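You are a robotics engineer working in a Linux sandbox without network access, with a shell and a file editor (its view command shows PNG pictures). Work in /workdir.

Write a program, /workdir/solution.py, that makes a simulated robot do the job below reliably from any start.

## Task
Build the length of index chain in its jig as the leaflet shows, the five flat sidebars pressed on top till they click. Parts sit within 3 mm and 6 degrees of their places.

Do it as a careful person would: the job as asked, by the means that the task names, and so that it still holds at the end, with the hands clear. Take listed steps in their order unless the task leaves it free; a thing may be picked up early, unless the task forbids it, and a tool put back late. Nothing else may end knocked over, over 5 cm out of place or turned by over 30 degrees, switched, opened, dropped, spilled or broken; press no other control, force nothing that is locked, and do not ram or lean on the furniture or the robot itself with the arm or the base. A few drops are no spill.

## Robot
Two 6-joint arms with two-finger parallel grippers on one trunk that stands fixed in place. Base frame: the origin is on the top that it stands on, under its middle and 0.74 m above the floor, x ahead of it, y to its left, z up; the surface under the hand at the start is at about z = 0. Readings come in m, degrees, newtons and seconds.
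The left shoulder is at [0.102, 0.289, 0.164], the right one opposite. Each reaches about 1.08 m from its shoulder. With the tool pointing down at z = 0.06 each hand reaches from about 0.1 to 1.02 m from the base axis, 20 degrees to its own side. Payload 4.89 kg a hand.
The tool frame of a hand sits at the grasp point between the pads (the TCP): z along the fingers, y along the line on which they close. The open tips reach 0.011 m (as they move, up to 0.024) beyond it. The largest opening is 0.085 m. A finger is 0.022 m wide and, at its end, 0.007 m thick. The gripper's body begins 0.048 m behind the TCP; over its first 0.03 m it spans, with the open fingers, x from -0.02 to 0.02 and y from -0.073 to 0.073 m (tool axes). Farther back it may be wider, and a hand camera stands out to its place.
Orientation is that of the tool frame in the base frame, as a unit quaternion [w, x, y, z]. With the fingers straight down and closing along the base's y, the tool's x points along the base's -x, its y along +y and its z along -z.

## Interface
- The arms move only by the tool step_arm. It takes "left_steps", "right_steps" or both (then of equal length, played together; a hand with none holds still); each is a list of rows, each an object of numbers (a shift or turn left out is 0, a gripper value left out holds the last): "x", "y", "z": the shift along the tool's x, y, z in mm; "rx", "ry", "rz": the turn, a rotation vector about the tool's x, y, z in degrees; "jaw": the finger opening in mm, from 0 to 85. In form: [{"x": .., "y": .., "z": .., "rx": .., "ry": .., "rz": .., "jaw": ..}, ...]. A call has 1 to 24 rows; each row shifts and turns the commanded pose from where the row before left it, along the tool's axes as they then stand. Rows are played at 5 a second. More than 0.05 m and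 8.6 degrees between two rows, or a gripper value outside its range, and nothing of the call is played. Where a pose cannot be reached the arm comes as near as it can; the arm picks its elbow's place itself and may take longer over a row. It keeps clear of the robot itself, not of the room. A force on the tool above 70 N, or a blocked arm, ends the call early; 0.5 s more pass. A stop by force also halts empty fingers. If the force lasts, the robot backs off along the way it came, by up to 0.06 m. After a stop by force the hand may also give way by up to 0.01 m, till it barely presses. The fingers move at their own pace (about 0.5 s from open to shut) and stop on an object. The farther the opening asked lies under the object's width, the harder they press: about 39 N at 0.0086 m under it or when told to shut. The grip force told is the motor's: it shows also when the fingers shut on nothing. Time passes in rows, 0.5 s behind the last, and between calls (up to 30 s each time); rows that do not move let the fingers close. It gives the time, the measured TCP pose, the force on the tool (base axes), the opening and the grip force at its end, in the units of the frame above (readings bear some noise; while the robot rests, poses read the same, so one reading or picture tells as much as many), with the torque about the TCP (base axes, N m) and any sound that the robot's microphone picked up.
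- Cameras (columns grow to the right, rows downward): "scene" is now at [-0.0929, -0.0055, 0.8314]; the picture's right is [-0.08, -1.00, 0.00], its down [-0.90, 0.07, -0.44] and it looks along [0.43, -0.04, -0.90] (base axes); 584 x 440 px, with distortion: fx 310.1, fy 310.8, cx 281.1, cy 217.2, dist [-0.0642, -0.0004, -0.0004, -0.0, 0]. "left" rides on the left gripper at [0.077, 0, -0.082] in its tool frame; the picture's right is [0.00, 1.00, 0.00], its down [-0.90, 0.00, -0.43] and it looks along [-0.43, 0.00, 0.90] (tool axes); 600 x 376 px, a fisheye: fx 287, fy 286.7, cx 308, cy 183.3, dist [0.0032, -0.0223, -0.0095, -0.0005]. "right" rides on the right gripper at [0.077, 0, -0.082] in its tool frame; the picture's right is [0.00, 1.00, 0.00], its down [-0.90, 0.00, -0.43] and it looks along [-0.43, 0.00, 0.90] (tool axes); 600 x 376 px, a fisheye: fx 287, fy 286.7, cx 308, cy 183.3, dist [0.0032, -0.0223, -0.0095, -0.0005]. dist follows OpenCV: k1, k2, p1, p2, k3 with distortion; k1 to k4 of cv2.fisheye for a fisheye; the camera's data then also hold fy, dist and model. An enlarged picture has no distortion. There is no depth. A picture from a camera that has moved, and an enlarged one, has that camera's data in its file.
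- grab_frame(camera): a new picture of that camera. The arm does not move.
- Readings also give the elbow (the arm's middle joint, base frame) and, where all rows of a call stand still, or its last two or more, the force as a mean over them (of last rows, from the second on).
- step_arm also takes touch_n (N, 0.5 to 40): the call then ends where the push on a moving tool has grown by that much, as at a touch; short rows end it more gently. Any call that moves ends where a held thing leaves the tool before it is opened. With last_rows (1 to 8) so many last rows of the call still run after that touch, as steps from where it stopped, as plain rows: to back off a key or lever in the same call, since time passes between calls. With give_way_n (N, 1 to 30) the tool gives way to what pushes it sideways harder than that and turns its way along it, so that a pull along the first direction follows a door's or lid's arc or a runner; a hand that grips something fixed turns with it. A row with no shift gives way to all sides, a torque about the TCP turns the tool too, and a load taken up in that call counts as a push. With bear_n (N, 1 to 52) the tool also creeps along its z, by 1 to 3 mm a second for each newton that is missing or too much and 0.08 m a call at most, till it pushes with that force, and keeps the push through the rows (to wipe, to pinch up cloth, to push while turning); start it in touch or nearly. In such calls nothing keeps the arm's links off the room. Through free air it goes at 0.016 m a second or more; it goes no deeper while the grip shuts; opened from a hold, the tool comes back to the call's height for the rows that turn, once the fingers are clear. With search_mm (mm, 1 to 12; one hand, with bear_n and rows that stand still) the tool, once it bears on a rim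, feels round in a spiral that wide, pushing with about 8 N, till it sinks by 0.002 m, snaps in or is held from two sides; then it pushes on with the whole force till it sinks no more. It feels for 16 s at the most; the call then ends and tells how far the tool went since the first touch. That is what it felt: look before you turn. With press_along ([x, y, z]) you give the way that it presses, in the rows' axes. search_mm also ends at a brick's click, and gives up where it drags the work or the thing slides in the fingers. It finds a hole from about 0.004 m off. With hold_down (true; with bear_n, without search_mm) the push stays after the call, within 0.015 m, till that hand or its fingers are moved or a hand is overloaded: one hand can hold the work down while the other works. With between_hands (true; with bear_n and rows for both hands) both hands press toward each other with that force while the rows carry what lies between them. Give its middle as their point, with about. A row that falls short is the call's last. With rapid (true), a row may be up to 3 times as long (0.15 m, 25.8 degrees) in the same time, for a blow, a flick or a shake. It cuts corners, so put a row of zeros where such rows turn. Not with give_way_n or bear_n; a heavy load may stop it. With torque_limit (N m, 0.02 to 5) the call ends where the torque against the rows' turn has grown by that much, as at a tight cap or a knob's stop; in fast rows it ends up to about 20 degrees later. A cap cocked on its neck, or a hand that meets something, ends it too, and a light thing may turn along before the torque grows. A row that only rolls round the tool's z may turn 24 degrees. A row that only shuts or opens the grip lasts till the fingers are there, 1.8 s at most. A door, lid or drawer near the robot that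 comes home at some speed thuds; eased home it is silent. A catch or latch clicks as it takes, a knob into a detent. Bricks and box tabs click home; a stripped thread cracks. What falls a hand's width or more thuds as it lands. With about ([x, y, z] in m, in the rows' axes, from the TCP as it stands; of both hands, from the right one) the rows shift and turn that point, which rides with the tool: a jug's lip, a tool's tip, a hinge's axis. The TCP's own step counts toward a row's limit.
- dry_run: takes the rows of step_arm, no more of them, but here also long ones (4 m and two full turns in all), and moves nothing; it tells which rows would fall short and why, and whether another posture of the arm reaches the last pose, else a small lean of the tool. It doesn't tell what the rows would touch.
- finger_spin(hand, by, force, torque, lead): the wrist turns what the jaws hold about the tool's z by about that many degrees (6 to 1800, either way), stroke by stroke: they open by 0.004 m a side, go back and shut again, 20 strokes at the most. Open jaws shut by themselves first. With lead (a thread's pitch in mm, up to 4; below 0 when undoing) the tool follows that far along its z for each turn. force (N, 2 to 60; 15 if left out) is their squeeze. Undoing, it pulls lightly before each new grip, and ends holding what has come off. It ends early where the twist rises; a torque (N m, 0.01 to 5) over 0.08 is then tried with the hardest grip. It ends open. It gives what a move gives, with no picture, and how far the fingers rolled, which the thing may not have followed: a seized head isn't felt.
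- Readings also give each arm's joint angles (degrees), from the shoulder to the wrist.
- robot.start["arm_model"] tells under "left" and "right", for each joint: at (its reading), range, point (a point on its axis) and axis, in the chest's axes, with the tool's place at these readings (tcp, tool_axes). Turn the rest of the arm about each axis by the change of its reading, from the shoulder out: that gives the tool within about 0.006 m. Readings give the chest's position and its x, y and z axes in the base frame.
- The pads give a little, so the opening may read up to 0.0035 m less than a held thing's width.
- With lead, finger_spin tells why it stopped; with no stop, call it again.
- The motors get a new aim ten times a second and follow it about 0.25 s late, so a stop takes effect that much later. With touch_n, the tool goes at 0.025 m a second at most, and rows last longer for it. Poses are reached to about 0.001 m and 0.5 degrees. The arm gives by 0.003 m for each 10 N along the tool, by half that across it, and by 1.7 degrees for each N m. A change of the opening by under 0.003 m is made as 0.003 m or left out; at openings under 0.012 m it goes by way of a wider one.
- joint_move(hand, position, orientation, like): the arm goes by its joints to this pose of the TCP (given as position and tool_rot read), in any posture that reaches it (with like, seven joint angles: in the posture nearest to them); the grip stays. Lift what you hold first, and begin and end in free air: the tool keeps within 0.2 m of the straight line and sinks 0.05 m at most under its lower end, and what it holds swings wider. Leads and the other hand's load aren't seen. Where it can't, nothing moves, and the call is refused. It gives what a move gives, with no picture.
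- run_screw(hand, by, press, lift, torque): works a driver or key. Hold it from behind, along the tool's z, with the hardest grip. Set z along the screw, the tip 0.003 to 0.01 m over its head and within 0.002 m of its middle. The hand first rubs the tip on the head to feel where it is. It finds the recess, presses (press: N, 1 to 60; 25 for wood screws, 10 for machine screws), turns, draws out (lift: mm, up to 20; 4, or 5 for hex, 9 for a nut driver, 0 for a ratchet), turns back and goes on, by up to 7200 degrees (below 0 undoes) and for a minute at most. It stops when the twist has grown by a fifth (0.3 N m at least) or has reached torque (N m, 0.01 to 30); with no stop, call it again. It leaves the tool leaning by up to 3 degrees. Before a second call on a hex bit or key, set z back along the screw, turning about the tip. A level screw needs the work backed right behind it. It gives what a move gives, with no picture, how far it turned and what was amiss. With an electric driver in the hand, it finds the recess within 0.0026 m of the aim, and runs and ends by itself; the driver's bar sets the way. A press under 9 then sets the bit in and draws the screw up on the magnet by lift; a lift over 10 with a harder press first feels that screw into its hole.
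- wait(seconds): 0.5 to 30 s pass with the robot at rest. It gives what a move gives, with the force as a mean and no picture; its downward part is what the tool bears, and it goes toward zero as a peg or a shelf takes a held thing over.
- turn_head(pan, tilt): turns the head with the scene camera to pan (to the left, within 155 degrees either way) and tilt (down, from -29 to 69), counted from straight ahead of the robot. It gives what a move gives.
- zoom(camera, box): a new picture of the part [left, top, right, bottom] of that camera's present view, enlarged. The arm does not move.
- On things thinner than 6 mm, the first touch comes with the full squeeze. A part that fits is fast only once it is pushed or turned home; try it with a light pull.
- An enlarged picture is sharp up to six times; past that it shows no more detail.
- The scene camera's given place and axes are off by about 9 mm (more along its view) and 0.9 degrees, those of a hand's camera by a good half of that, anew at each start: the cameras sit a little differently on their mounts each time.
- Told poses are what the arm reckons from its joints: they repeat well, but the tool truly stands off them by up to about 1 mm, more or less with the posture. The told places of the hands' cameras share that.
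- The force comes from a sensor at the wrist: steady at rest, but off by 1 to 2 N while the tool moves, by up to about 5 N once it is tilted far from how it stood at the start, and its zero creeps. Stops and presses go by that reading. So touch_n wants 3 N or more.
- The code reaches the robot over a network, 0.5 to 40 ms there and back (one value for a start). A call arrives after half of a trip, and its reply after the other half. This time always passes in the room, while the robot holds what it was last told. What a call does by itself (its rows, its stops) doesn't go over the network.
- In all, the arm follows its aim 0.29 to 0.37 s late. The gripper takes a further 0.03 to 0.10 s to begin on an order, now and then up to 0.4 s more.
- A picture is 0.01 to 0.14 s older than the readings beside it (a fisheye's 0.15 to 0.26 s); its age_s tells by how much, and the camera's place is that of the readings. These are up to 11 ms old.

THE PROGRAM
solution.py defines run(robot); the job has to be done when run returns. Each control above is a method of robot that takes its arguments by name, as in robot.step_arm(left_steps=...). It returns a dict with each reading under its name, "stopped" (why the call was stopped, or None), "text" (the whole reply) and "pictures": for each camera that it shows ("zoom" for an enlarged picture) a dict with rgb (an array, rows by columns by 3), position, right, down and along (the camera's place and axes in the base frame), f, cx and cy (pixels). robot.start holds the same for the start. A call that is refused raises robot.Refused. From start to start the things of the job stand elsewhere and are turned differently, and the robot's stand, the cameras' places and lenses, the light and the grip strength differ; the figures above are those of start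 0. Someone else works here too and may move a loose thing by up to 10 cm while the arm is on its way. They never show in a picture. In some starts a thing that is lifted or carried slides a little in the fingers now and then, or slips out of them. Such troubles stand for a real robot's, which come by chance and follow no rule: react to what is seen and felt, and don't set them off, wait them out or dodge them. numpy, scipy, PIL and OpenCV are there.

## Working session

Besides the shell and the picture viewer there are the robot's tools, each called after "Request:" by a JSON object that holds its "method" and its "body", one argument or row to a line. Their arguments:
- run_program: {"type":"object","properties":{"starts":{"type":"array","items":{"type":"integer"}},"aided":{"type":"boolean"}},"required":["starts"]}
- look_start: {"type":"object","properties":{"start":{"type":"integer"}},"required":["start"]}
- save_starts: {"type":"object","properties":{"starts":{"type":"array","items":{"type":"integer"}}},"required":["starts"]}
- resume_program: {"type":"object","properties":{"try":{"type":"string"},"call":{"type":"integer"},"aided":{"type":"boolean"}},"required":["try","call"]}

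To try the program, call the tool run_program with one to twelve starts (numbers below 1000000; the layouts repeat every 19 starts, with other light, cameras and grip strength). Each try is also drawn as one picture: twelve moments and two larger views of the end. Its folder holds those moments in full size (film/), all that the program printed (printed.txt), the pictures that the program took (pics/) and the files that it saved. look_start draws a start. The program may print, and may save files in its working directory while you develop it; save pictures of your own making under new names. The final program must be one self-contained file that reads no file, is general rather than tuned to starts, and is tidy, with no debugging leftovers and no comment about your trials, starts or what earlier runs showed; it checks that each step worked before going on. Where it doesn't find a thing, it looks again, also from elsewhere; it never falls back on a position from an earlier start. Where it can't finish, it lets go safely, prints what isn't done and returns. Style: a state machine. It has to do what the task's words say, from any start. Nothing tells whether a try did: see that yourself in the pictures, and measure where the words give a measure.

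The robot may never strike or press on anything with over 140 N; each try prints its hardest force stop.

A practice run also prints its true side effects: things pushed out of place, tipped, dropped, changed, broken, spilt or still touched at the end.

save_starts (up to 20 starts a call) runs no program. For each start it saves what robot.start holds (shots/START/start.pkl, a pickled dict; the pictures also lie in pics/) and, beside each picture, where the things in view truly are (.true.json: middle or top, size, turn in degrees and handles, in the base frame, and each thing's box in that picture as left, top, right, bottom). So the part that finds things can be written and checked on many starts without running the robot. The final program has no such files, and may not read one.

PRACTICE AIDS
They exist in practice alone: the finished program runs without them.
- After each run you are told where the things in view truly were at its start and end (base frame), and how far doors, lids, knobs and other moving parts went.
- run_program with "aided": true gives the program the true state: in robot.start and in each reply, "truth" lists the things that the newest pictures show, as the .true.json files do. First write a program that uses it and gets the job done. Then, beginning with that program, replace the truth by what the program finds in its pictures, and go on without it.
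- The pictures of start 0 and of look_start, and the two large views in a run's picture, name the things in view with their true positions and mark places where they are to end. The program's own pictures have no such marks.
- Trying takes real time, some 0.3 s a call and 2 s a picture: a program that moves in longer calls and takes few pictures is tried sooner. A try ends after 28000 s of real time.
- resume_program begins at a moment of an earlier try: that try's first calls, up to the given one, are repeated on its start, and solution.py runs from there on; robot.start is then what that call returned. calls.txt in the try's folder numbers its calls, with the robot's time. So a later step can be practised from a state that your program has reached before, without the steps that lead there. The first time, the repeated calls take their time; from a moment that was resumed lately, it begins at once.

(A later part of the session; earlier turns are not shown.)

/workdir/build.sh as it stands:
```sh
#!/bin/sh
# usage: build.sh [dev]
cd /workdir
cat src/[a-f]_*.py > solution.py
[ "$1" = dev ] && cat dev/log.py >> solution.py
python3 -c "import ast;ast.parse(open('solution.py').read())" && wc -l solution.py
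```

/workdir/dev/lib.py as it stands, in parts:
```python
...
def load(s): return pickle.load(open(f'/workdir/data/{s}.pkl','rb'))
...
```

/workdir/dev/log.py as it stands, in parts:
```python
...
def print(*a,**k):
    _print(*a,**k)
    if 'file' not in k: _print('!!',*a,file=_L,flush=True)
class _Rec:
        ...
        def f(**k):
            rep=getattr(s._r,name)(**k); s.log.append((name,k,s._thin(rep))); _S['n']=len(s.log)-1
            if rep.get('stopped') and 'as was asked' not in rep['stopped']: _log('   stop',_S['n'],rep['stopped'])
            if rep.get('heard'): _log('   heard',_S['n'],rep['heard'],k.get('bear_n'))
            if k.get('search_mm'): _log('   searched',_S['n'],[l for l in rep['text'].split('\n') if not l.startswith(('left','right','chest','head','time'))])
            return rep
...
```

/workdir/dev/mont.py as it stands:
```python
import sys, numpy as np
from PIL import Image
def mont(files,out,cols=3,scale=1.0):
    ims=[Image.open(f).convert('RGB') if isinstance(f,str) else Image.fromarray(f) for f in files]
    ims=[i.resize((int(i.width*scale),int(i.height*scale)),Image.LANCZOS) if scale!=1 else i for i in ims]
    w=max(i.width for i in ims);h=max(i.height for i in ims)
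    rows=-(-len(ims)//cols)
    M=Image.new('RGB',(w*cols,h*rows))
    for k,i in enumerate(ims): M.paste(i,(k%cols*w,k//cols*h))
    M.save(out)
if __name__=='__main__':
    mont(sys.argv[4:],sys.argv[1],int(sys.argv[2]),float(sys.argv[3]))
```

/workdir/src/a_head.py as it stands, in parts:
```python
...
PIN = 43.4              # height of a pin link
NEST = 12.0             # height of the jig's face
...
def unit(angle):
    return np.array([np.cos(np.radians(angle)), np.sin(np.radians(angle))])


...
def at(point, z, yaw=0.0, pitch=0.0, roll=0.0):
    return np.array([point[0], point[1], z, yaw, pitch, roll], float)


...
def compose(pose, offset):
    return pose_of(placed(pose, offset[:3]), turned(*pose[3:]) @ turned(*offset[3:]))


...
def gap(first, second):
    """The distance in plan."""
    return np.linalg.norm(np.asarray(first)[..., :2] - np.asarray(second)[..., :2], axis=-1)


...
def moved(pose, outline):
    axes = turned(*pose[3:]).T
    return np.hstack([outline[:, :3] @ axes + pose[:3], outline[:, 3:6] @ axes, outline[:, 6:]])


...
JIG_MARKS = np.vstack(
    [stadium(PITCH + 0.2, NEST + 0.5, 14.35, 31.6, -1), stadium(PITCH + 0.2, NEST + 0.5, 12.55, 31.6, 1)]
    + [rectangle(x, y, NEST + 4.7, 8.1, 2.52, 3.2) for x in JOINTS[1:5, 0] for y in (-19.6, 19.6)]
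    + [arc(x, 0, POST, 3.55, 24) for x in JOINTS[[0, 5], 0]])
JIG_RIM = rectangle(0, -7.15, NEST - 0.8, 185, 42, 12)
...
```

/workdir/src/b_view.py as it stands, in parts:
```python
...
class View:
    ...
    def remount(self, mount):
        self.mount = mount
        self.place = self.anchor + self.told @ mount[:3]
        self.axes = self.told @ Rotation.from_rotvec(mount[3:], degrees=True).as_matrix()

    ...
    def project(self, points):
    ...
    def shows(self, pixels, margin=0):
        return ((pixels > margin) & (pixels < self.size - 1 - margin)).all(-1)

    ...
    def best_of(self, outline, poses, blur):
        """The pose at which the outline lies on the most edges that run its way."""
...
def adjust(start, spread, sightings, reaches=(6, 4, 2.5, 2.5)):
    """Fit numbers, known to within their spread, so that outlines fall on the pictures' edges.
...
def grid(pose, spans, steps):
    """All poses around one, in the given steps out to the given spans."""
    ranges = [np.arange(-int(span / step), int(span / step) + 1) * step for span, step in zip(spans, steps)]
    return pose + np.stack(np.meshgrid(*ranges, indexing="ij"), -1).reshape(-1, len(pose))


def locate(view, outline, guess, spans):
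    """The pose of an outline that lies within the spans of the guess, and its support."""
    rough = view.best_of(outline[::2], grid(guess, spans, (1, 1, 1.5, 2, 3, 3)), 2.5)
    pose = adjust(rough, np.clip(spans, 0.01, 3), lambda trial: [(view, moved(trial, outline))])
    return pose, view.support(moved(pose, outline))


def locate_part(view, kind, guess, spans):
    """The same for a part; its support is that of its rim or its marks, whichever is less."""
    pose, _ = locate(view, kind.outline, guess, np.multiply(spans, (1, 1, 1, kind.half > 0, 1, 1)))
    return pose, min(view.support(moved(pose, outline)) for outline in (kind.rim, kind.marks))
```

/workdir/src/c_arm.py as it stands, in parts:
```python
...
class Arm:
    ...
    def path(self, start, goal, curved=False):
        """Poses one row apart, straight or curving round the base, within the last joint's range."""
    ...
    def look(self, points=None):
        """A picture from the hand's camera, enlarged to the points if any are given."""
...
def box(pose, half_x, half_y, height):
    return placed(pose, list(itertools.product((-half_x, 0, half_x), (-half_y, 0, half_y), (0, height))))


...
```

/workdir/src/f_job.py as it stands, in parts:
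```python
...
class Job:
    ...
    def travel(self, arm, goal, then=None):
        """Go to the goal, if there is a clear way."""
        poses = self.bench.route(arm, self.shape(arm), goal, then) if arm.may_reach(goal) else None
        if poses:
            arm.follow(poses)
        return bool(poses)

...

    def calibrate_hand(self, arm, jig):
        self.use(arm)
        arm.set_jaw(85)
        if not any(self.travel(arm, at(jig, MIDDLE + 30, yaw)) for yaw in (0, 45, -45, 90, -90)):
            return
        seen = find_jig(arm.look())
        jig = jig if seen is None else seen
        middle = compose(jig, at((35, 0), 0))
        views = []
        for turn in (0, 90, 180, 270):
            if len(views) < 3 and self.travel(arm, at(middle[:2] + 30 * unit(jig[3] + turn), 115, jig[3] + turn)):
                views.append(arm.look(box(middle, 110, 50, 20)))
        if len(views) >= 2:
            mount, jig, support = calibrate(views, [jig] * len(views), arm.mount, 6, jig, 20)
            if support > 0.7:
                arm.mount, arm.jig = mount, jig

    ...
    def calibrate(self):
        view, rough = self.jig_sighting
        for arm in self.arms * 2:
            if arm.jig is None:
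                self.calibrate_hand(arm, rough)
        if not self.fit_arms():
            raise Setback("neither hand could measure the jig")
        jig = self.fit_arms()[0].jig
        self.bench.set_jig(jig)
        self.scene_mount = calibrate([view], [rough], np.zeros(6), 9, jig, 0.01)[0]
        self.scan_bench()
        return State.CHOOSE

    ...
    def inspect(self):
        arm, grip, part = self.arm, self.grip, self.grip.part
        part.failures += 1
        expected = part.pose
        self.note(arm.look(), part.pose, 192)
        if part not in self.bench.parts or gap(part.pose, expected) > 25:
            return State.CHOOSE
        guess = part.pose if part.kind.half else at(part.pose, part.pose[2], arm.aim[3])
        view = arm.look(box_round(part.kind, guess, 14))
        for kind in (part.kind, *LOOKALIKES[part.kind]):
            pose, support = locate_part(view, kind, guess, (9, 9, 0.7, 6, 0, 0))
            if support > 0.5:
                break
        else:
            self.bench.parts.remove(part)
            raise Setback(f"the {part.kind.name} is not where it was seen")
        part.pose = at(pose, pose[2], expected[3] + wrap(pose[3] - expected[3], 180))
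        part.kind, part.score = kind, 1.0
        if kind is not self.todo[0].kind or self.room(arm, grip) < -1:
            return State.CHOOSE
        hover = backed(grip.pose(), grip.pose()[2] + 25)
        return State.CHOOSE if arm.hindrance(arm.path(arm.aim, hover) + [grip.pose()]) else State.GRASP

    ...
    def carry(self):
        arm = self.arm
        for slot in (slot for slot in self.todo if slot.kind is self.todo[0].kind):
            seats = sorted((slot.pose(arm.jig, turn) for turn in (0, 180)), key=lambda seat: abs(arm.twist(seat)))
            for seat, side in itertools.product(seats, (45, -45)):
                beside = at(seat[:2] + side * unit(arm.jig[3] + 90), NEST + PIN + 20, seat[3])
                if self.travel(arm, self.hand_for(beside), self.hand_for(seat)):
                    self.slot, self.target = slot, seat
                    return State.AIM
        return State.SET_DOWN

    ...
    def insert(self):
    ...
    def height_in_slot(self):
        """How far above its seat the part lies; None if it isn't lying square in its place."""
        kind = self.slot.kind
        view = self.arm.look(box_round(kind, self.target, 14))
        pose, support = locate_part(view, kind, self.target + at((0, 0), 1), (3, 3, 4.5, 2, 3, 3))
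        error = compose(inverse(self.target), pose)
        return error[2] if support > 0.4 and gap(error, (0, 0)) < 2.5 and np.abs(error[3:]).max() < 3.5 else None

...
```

```bash
cd /workdir; ls runs/016_start2/pics/*.png | tr '\n' ' ' | sed 's#runs/016_start2/pics/##g' | cut -c1-900; cat > dev/pics.py <<'E'
import sys,glob,pickle
sys.path.insert(0,'/workdir/dev')
from mont import mont
def files(run):
    """call index in rec.pkl -> picture file"""
    log=pickle.load(open(f'/workdir/runs/{run}/rec.pkl','rb'))
    out={}
    for i,(n,k,r) in enumerate(log):
        for c in r.get('pictures',{}):
            out.setdefault(i,[]).append(c)
    fs=sorted(glob.glob(f'/workdir/runs/{run}/pics/*.png'),key=lambda f:int(f.split('/')[-1].split('_')[0]))
    fs=[f for f in fs if not f.split('/')[-1].startswith('000_')]
    return dict(zip([i for i in out if i],fs))
if __name__=='__main__':
    F=files(sys.argv[1]); fs=[F[int(i)] for i in sys.argv[4:]]; print(fs)
    mont(fs,'/workdir/tmp/a.png',int(sys.argv[2]),float(sys.argv[3]))
E
python3 dev/pics.py 016_start2 3 0.8 91 117 144 169 217 283
```

```text
000_left.png 000_right.png 000_scene.png 012_scene.png 013_zoom.png 021_right.png 024_zoom.png 028_zoom.png 031_zoom.png 045_left.png 048_zoom.png 052_zoom.png 055_zoom.png 062_scene.png 063_zoom.png 064_zoom.png 065_zoom.png 066_zoom.png 067_zoom.png 068_zoom.png 076_right.png 077_zoom.png 087_zoom.png 094_zoom.png 098_right.png 099_zoom.png 109_zoom.png 123_zoom.png 126_right.png 127_zoom.png 139_zoom.png 152_zoom.png 156_right.png 157_zoom.png 169_zoom.png 181_zoom.png 185_right.png 186_zoom.png 196_zoom.png 209_zoom.png 212_right.png 213_zoom.png 222_zoom.png 235_zoom.png 238_right.png 239_zoom.png 248_zoom.png 257_zoom.png 260_right.png 261_zoom.png 269_zoom.png 282_zoom.png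 285_right.png 286_zoom.png 295_zoom.png 304_zoom.png 307_right.png 308_zoom.png 318_zoom.png 327_zoom.png 334_scene.png 335_zoom.png 336_zoom.png 337_zoom.png 338_zoom.png 339_zoom.png 340_zoom.png 345_right.png
['/workdir/runs/016_start2/pics/109_zoom.png', '/workdir/runs/016_start2/pics/139_zoom.png', '/workdir/runs/016_start2/pics/169_zoom.png', '/workdir/runs/016_start2/pics/196_zoom.png', '/workdir/runs/016_start2/pics/248_zoom.png', '/workdir/runs/016_start2/pics/318_zoom.png']
```

View /workdir/tmp/a.png

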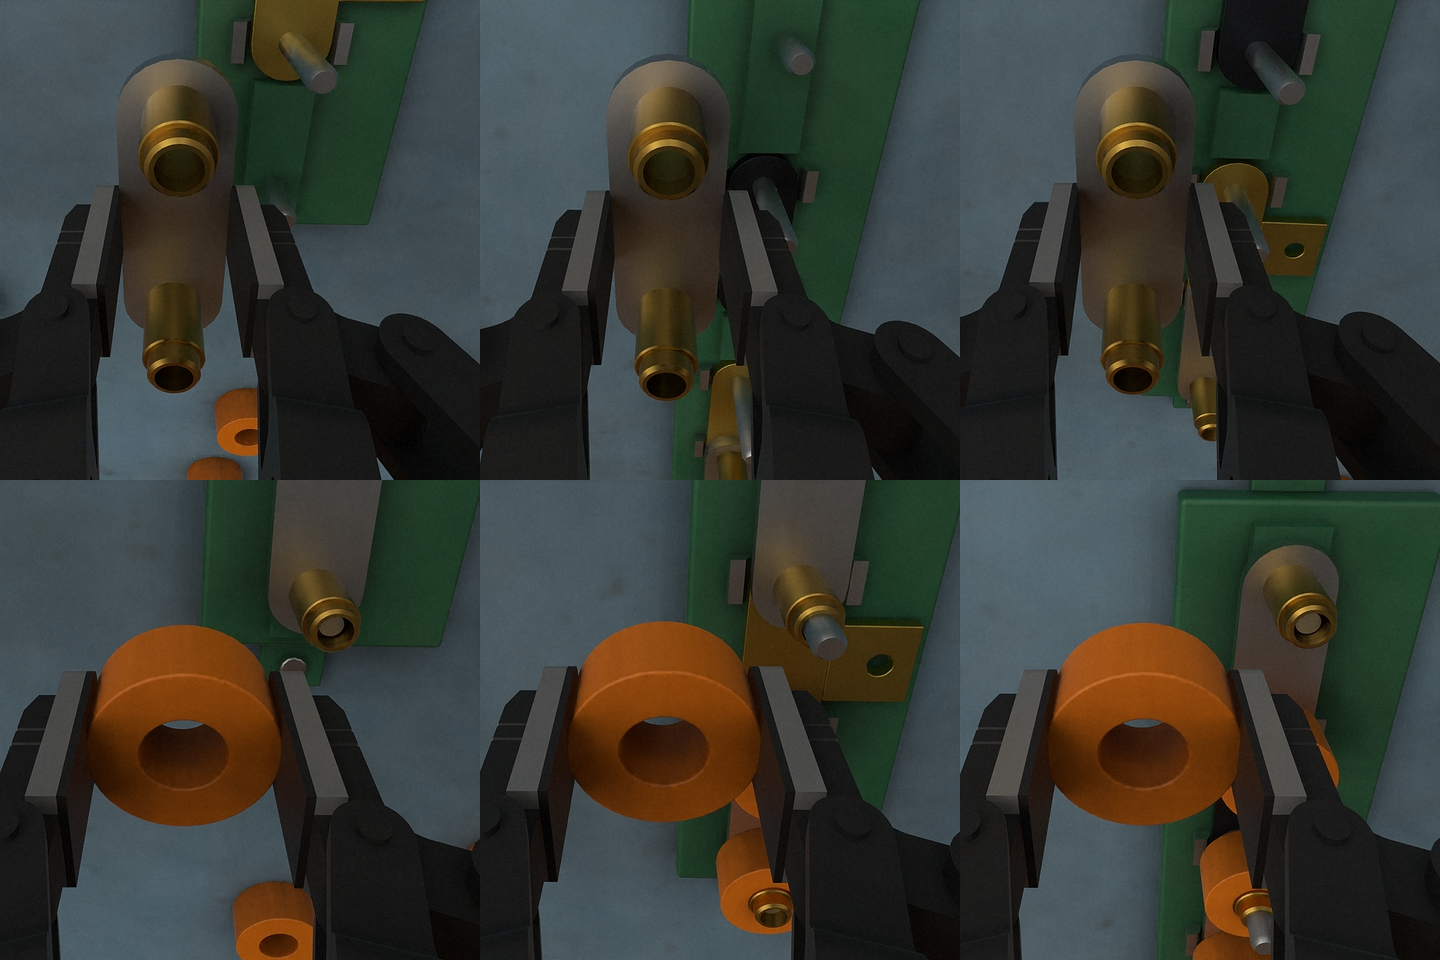

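```bash
cd /workdir; tail -1 runs/016_start2/log.txt; python3 - <<'E'
s=open('src/d_find.py').read()
i=s.index('def calibrate')
s=s[:i]+'''def calibrate(views, rough, mount, looseness, jig, leeway):
    """Fit a camera's mount, and the jig's pose within the leeway, to pictures of the empty jig."""
    marks, targets = [], []
    for view in views:
        poses = grid(rough, (20, 20, 16, 2, 0, 0), (2, 2, 4, 1, 1, 1))
        seen = view.best_of(np.vstack([JIG_MARKS, JIG_RIM])[::2], poses, 2.5)
        seen = adjust(seen, (3, 3, 5, 1, 0.5, 0.5), lambda pose: [(view, moved(pose, JIG_MARKS))], (4, 2.5))
        pixels = view.project(moved(seen, JIG_MARKS)[:, :3])
        marks.append(JIG_MARKS[view.shows(pixels, 8)])
        targets.append(pixels[view.shows(pixels, 8)])
    if min(map(len, marks)) < 30:
        return mount, jig, 0.0

    def sightings(numbers):
        for view in views:
            view.remount(numbers[:6])
        return [(view, moved(at(numbers[6:], 0, numbers[8]), outline)) for view, outline in zip(views, marks)]

    def errors(scaled):
        misses = [(view.project(outline[:, :3]) - target).ravel()
                  for (view, outline), target in zip(sightings(start + scaled * spread), targets)]
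        return np.concatenate(misses + [2 * scaled])

    start = np.append(mount, jig[[0, 1, 3]])
    spread = np.array([looseness] * 3 + [looseness / 10] * 3 + [leeway, leeway, leeway / 7])
    numbers = adjust(start + spread * least_squares(errors, np.zeros(9)).x, spread, sightings, (3, 2.5))
    support = np.mean([view.support(outline) for view, outline in sightings(numbers)])
    return numbers[:6], at(numbers[6:], 0, numbers[8]), support
'''
open('src/d_find.py','w').write(s)

s=open('src/b_view.py').read()
i=s.index('def locate_part')
s=s[:i]+'''def locate_part(view, kind, guess, spans):
    return locate(view, kind.outline, guess, np.multiply(spans, (1, 1, 1, kind.half > 0, 1, 1)))
'''
open('src/b_view.py','w').write(s)

s=open('src/f_job.py').read()
i=s.index("        middle = compose(jig, at((35, 0), 0))"); j=s.index("            if support > 0.7:\n                arm.mount")
s=s[:i]+'''        views = []
        for x, turn in ((-35, 0), (110, 0), (60, 90), (-20, 180), (60, 270)):
            if len(views) < 4 and self.travel(arm, compose(jig, at((x, 0), 115, turn))):
                views.append(arm.look(box(compose(jig, at((x - 25 * unit(turn)[0], 0), 0)), 90, 45, 20)))
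        if len(views) >= 3:
            mount, jig, support = calibrate(views, jig, arm.mount, 6, jig, 20)
'''+s[j:]
s=s.replace("calibrate([view], [rough], np.zeros(6)","calibrate([view], rough, np.zeros(6)")
s=s.replace('''            pose, support = locate_part(view, kind, guess, (9, 9, 0.7, 6, 0, 0))
            if support > 0.5:
''','''            pose, support = locate_part(view, kind, guess, (9, 9, 0.7, 6, 0, 0))
            if min(support, view.support(moved(pose, kind.marks))) > 0.5:
''')
s=s.replace('''product(seats, (45, -45)):
                beside = at(seat[:2] + side * unit(arm.jig[3] + 90), NEST + PIN + 20, seat[3])
''','''product(seats, (52, -52)):
                offset = side * unit(arm.jig[3] + 90) + slot.kind.half * unit(seat[3])
                beside = at(seat[:2] + offset, NEST + PIN + 20, seat[3])
''')
s=s.replace("return error[2] if support > 0.4 and gap(error, (0, 0)) < 2.5 and np.abs(error[3:]).max() < 3.5 else None",
"return error[2] if support > 0.5 and gap(error, (0, 0)) < 4 and np.abs(error[3:]).max() < 4 else None")
open('src/f_job.py','w').write(s)
E
./build.sh dev
```

```text
END 613 calls 870 s real
1339 solution.py
```

Request:
{"method": "run_program", "body": {
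  "starts": [2,0]
}}

```text
start 2: the program ran to its end; ended at 649 s after 457 calls; force stops 0; side effects: none; picture: runs/017_start2/film.png
truly, at the start (base frame, m): pin link middle [0.077, 0.249, 0.022], turned -176.0 degrees; bushed sidebar middle [0.433, 0.341, 0.014], turned -177.0 degrees; chain roller middle [0.179, 0.186, 0.009], turned 120.0 degrees; chain roller middle [0.45, 0.123, 0.009], turned 6.0 degrees; bushed sidebar middle [0.502, 0.022, 0.014], turned 93.0 degrees; chain roller middle [0.283, 0.224, 0.009], turned -106.0 degrees; chain roller middle [0.298, 0.301, 0.009], turned -165.0 degrees; bushed sidebar middle [0.135, 0.034, 0.014], turned 93.0 degrees; chain roller middle [0.141, -0.146, 0.009], turned -83.0 degrees; chain roller middle [0.462, -0.099, 0.009], turned -3.0 degrees; inner sidebar middle [0.303, -0.395, 0.016], turned -95.0 degrees; inner sidebar middle [0.362, -0.4, 0.016], turned -95.0 degrees; inner sidebar middle [0.422, -0.406, 0.016], turned -95.0 degrees; outer sidebar middle [0.482, -0.411, 0.016], turned -95.0 degrees; outer sidebar middle [0.542, -0.416, 0.016], turned -95.0 degrees; chain leaflet middle [0.652, -0.034, 0.133], turned -84.0 degrees
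truly, at the end (base frame, m): pin link middle [0.291, -0.183, 0.034], turned -90.0 degrees; bushed sidebar middle [0.29, -0.247, 0.031], turned -91.0 degrees; chain roller middle [0.291, -0.215, 0.031], turned 147.0 degrees; chain roller middle [0.291, -0.152, 0.031], turned 55.0 degrees; bushed sidebar middle [0.291, -0.119, 0.031], turned 90.0 degrees; chain roller middle [0.29, -0.024, 0.031], turned -75.0 degrees; chain roller middle [0.29, -0.278, 0.031], turned -136.0 degrees; bushed sidebar middle [0.29, 0.007, 0.031], turned 90.0 degrees; chain roller middle [0.29, 0.039, 0.031], turned -33.0 degrees; chain roller middle [0.291, -0.088, 0.031], turned 68.0 degrees; inner sidebar middle [0.29, 0.007, 0.043], turned 90.0 degrees; inner sidebar middle [0.29, -0.247, 0.043], turned 89.0 degrees; inner sidebar middle [0.291, -0.119, 0.043], turned 90.0 degrees; outer sidebar middle [0.291, -0.183, 0.048], turned 90.0 degrees; outer sidebar middle [0.291, -0.056, 0.048], turned 90.0 degrees; sidebar rest middle [0.423, -0.406, 0.007], turned -95.0 degrees
The chain is built.

start 0: the program ran to its end; ended at 712 s after 502 calls; force stops 0; side effects: none; picture: runs/017_start0/film.png
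truly, at the start (base frame, m): pin link middle [0.518, 0.361, 0.022], turned 5.0 degrees; bushed sidebar middle [0.332, 0.269, 0.014], turned 116.0 degrees; chain roller middle [0.148, 0.292, 0.009], turned 134.0 degrees; chain roller middle [0.473, 0.433, 0.009], turned -155.0 degrees; bushed sidebar middle [0.466, 0.023, 0.014], turned -10.0 degrees; chain roller middle [0.434, 0.268, 0.009], turned 88.0 degrees; chain roller middle [0.197, 0.061, 0.009], turned 153.0 degrees; bushed sidebar middle [0.158, -0.189, 0.014], turned 83.0 degrees; chain roller middle [0.446, 0.154, 0.009], turned -82.0 degrees; chain roller middle [0.523, 0.241, 0.009], turned 73.0 degrees; inner sidebar middle [0.165, -0.354, 0.016], turned -96.0 degrees; inner sidebar middle [0.225, -0.36, 0.016], turned -96.0 degrees; inner sidebar middle [0.284, -0.366, 0.016], turned -96.0 degrees; outer sidebar middle [0.344, -0.372, 0.016], turned -96.0 degrees; outer sidebar middle [0.404, -0.378, 0.016], turned -96.0 degrees; chain leaflet middle [0.647, -0.017, 0.133], turned -91.0 degrees
truly, at the end (base frame, m): pin link middle [0.34, -0.084, 0.034], turned -91.0 degrees; bushed sidebar middle [0.341, -0.02, 0.031], turned 90.0 degrees; chain roller middle [0.34, -0.179, 0.031], turned 143.0 degrees; chain roller middle [0.341, -0.115, 0.031], turned 95.0 degrees; bushed sidebar middle [0.34, -0.147, 0.031], turned -90.0 degrees; chain roller middle [0.341, 0.011, 0.031], turned 20.0 degrees; chain roller middle [0.34, 0.139, 0.031], turned 104.0 degrees; bushed sidebar middle [0.34, 0.107, 0.031], turned 90.0 degrees; chain roller middle [0.341, 0.075, 0.031], turned -152.0 degrees; chain roller middle [0.341, -0.052, 0.031], turned -16.0 degrees; inner sidebar middle [0.341, -0.02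, 0.043], turned -90.0 degrees; inner sidebar middle [0.34, 0.107, 0.043], turned -90.0 degrees; inner sidebar middle [0.34, -0.147, 0.043], turned -90.0 degrees; outer sidebar middle [0.34, -0.084, 0.048], turned -91.0 degrees; outer sidebar middle [0.341, 0.043, 0.048], turned -90.0 degrees; parts bin middle [0.724, 0.37, 0.038], turned -94.0 degrees
The chain is built.
```

```bash
cd /workdir; mkdir -p old/v1; cp src/* old/v1/; grep -E "cal |jigs|END|!!|stop |heard|grip left inner|SET_DOWN" runs/017_start2/log.txt runs/017_start0/log.txt | cut -c1-210; awk '/grip .* inner/{f=1} f' runs/017_start0/log.txt | cut -c1-190 | head -75
```

```text
runs/017_start2/log.txt:   cal 4 [-1.65 -4.33 -0.03  0.15 -0.53  0.13] [ 290.43 -119.63    0.    -90.07    0.      0.  ] 1.0
runs/017_start2/log.txt:   cal 4 [-3.8  -3.45 -3.6   0.5   0.08 -0.14] [ 290.46 -120.13    0.    -90.08    0.      0.  ] 1.0
runs/017_start2/log.txt:   cal 1 [ 1.55 -1.85  6.    0.2   0.49 -0.08] [ 290.46 -120.13    0.    -90.08    0.      0.  ] 0.98
runs/017_start2/log.txt:   jigs [array([ 290.43, -119.63,    0.  ,  -90.07,    0.  ,    0.  ]), array([ 290.46, -120.13,    0.  ,  -90.08,    0.  ,    0.  ])] scene [ 1.55 -1.85  6.    0.2   0.49 -0.08]
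runs/017_start2/log.txt:   stop 180 stopped in row 8 (right hand): it sank and bears again, or is held from two sides; the commanded pose is now the measured one
runs/017_start2/log.txt:   stop 290 stopped in row 8 (right hand): it sank and bears again, or is held from two sides; the commanded pose is now the measured one
runs/017_start2/log.txt:   heard 326 snap 42
runs/017_start2/log.txt:   heard 357 snap 30
runs/017_start2/log.txt:   heard 388 snap 30
runs/017_start2/log.txt:   heard 419 snap 30
runs/017_start2/log.txt:   heard 452 snap 42
runs/017_start2/log.txt:!! The chain is built.
runs/017_start2/log.txt:END 458 calls 878 s real
runs/017_start0/log.txt:   cal 4 [ 0.32 -1.98  1.09 -0.46  0.11 -0.18] [340.28 -20.53   0.   -90.05   0.     0.  ] 1.0
runs/017_start0/log.txt:   cal 4 [ 0.44  0.76 -6.35  0.25 -0.19  0.06] [339.64 -20.13   0.   -90.13   0.     0.  ] 1.0
runs/017_start0/log.txt:   cal 1 [ 3.1  -5.01  9.52 -0.05 -0.09  1.15] [339.64 -20.13   0.   -90.13   0.     0.  ] 0.96
runs/017_start0/log.txt:   jigs [array([340.28, -20.53,   0.  , -90.05,   0.  ,   0.  ]), array([339.64, -20.13,   0.  , -90.13,   0.  ,   0.  ])] scene [ 3.1  -5.01  9.52 -0.05 -0.09  1.15]
runs/017_start0/log.txt:   stop 88 stopped in row 8 (left hand): it sank and bears again, or is held from two sides; the commanded pose is now the measured one
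runs/017_start0/log.txt:   stop 271 stopped in row 8 (left hand): it sank and bears again, or is held from two sides; the commanded pose is now the measured one
runs/017_start0/log.txt:   grip left inner sidebar [ 223.5 -360.5   14.    85. ] 180 0 0 room 16.0
runs/017_start0/log.txt:   heard 343 snap 30
runs/017_start0/log.txt:   grip left inner sidebar [ 283.5 -365.    14.    85. ] 180 0 0 room 15.1
runs/017_start0/log.txt:   heard 373 snap 30
runs/017_start0/log.txt:   grip left inner sidebar [ 163.5 -354.5   14.    85. ] 180 -15 -22 room 68.8
runs/017_start0/log.txt:SET_DOWN call 407 t=585.7 left
runs/017_start0/log.txt:   grip left inner sidebar [200.   0.   0. 315.] 0 0 0 room 55.4
runs/017_start0/log.txt:   heard 441 snap 30
runs/017_start0/log.txt:   heard 470 snap 30
runs/017_start0/log.txt:   heard 497 snap 42
runs/017_start0/log.txt:!! The chain is built.
runs/017_start0/log.txt:END 503 calls 990 s real
   grip left inner sidebar [ 223.5 -360.5   14.    85. ] 180 0 0 room 16.0
INSPECT call 317 t=497.8 left
   fit 319 inner sidebar [ 223.91 -359.94   14.77   84.03    0.     -0.  ] d [ 0.41  0.56  0.77 -0.97  0.   -0.  ] rim/marks 1.0 1.0
GRASP call 320 t=497.8 left
   feel 325 False z 34.7 left 1.0 [-1.0, 0.3, 0.0] 
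   held guess [  0.     0.   -20.03   0.     0.08   0.  ] 29.9 38.6
CARRY call 327 t=508.6 left
AIM call 329 t=512.1 left
   fit 330 inner sidebar [ -0.36  -0.01 -20.45  -0.13  -0.01  -0.15] d [-0.36 -0.01 -0.41 -0.13 -0.08 -0.15] rim/marks 0.82 1.0
   stud [-0.23 -0.13] 0.95
   stud [-0.22 -0.11] 1.0
   target (0, 1) [-0.22 -0.12  0.    0.02  0.    0.  ]
INSERT call 330 t=512.1 left
   feel 336 True z 62.9 left 3.9 [-0.4, 0.1, 0.7] [340.22 106.83  42.45 -90.3   -0.09  -0.07]
VERIFY call 338 t=524.5 left
   fit 339 inner sidebar [340.03 106.72  42.76 -90.28  -0.02  -0.21] d [ 0.21 -0.37  1.06 -0.16 -0.02 -0.21] rim/marks 1.0 0.91
PRESS call 339 t=524.5 left
   feel 342 True z 70.3 left 3.7 [-1.0, 0.2, 0.9] 
   heard 343 snap 30
   fit 346 inner sidebar [340.26 106.84  41.38 -90.18   0.    -0.24] d [ 0.45 -0.26 -0.32 -0.07  0.   -0.24] rim/marks 1.0 0.89
CHOOSE call 346 t=534.3 left
   grip left inner sidebar [ 283.5 -365.    14.    85. ] 180 0 0 room 15.1
INSPECT call 349 t=538.3 left
   fit 351 inner sidebar [ 283.77 -366.     14.6    83.98   -0.      0.  ] d [ 0.27  0.5   0.6  -1.02 -0.    0.  ] rim/marks 1.0 1.0
GRASP call 352 t=538.3 left
   feel 354 False z 33.7 left 0.1 [-0.6, 0.4, -0.4] 
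   held guess [ -0.55   0.   -19.2    0.     0.17   0.  ] 29.9 38.3
CARRY call 356 t=546.3 left
AIM call 358 t=548.7 left
   fit 359 inner sidebar [ -0.62   0.05 -19.56  -0.2    0.01   0.05] d [-0.08  0.05 -0.36 -0.2  -0.16  0.05] rim/marks 0.81 1.0
   stud [-0.56 -0.41] 1.0
   stud [-0.47  0.31] 0.89
   target (4, 5) [-0.51 -0.05  0.    0.65  0.    0.  ]
INSERT call 359 t=548.7 left
   feel 366 True z 61.7 left 3.4 [-1.5, 0.6, 0.8] [ 339.71 -147.16   42.14  -89.31   -0.23   -0.03]
VERIFY call 368 t=562.2 left
   fit 369 inner sidebar [ 339.74 -147.04   42.52  -89.38    0.07   -0.19] d [ 0.45 -0.42  0.82  0.1   0.07 -0.19] rim/marks 1.0 1.0
PRESS call 369 t=562.2 left
   feel 372 True z 70.7 left 4.1 [-0.9, 0.1, 0.5] 
   heard 373 snap 30
   fit 376 inner sidebar [ 339.55 -146.87   41.34  -89.53    0.07   -0.25] d [ 0.25 -0.26 -0.36 -0.05  0.07 -0.25] rim/marks 0.99 0.98
CHOOSE call 376 t=572.3 left
   grip left inner sidebar [ 163.5 -354.5   14.    85. ] 180 -15 -22 room 68.8
INSPECT call 399 t=576.2 left
   fit 401 inner sidebar [ 164.43 -353.29   14.52   83.99    0.      0.  ] d [ 0.93 -0.29  0.52 -1.01  0.    0.  ] rim/marks 1.0 1.0
GRASP call 402 t=576.2 left
   feel 404 True z 34.4 left 1.7 [-1.6, 0.4, 0.3] 
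   held guess [ 21.28   0.   -28.08   0.    15.06   0.  ] 29.9 38.4
SET_DOWN call 407 t=585.7 left
   fit 408 inner sidebar [ 22.13  -0.19 -28.12  -0.69  15.02  -0.07] d [ 0.85 -0.19 -0.04 -0.69 -0.04 -0.07] rim/marks 0.79 1.0
   feel 412 True z 25.4 left 8.9 [-1.4, 1.1, -0.3] [200.5   -0.57   4.01 -45.13  -0.07  -0.05]
CHOOSE call 414 t=596.3 left
   grip left inner sidebar [200.   0.   0. 315.] 0 0 0 room 55.4
INSPECT call 416 t=598.0 left
   fit 418 inner sidebar [200.52  -0.65   0.49 134.61   0.     0.  ] d [ 0.52  0.85  0.49 -0.39  0.    0.  ] rim/marks 1.0 1.0
GRASP call 419 t=598.0 left
   feel 421 True z 22.2 left 4.2 [-0.7, 0.4, 0.6] 
   held guess [ -0.14   0.   -23.11   0.    -0.04   0.  ] 29.9 38.8
CARRY call 424 t=607.2 left
AIM call 426 t=609.8 left
   fit 427 inner sidebar [ -0.42   0.02 -23.21  -0.09  -0.22  -0.13] d [-0.29  0.02 -0.11 -0.09 -0.18 -0.13] rim/marks 0.82 1.0
   stud [-0.46  0.43] 1.0
   stud [-0.42 -0.14] 1.0
   target (2, 3) [-0.44  0.15  0.   -0.51  0.    0.  ]
INSERT call 427 t=609.8 left
   feel 434 True z 65.4 left 3.5 [-0.9, 0.7, 0.6] [340.55 -20.14  42.19 -90.74  -0.14  -0.05]
VERIFY call 436 t=623.4 left
   fit 437 inner sidebar [340.26 -20.19  42.65 -90.84  -0.    -0.28] d [ 0.47 -0.5   0.95 -0.2  -0.   -0.28] rim/marks 1.0 0.88
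PRESS call 437 t=623.4 left
   feel 440 True z 70.5 left 3.8 [-0.5, 0.3, 0.6] 
   heard 441 snap 30
   fit 444 inner sidebar [340.35 -19.86  41.32 -90.7    0.03   0.05] d [ 0.56 -0.17 -0.38 -0.06  0.03  0.05] rim/marks 0.97 0.88
CHOOSE call 444 t=633.5 left
   grip left outer sidebar [ 402. -380.   14.   85.] 180 0 0 room 13.3
INSPECT call 446 t=636.8 left
```

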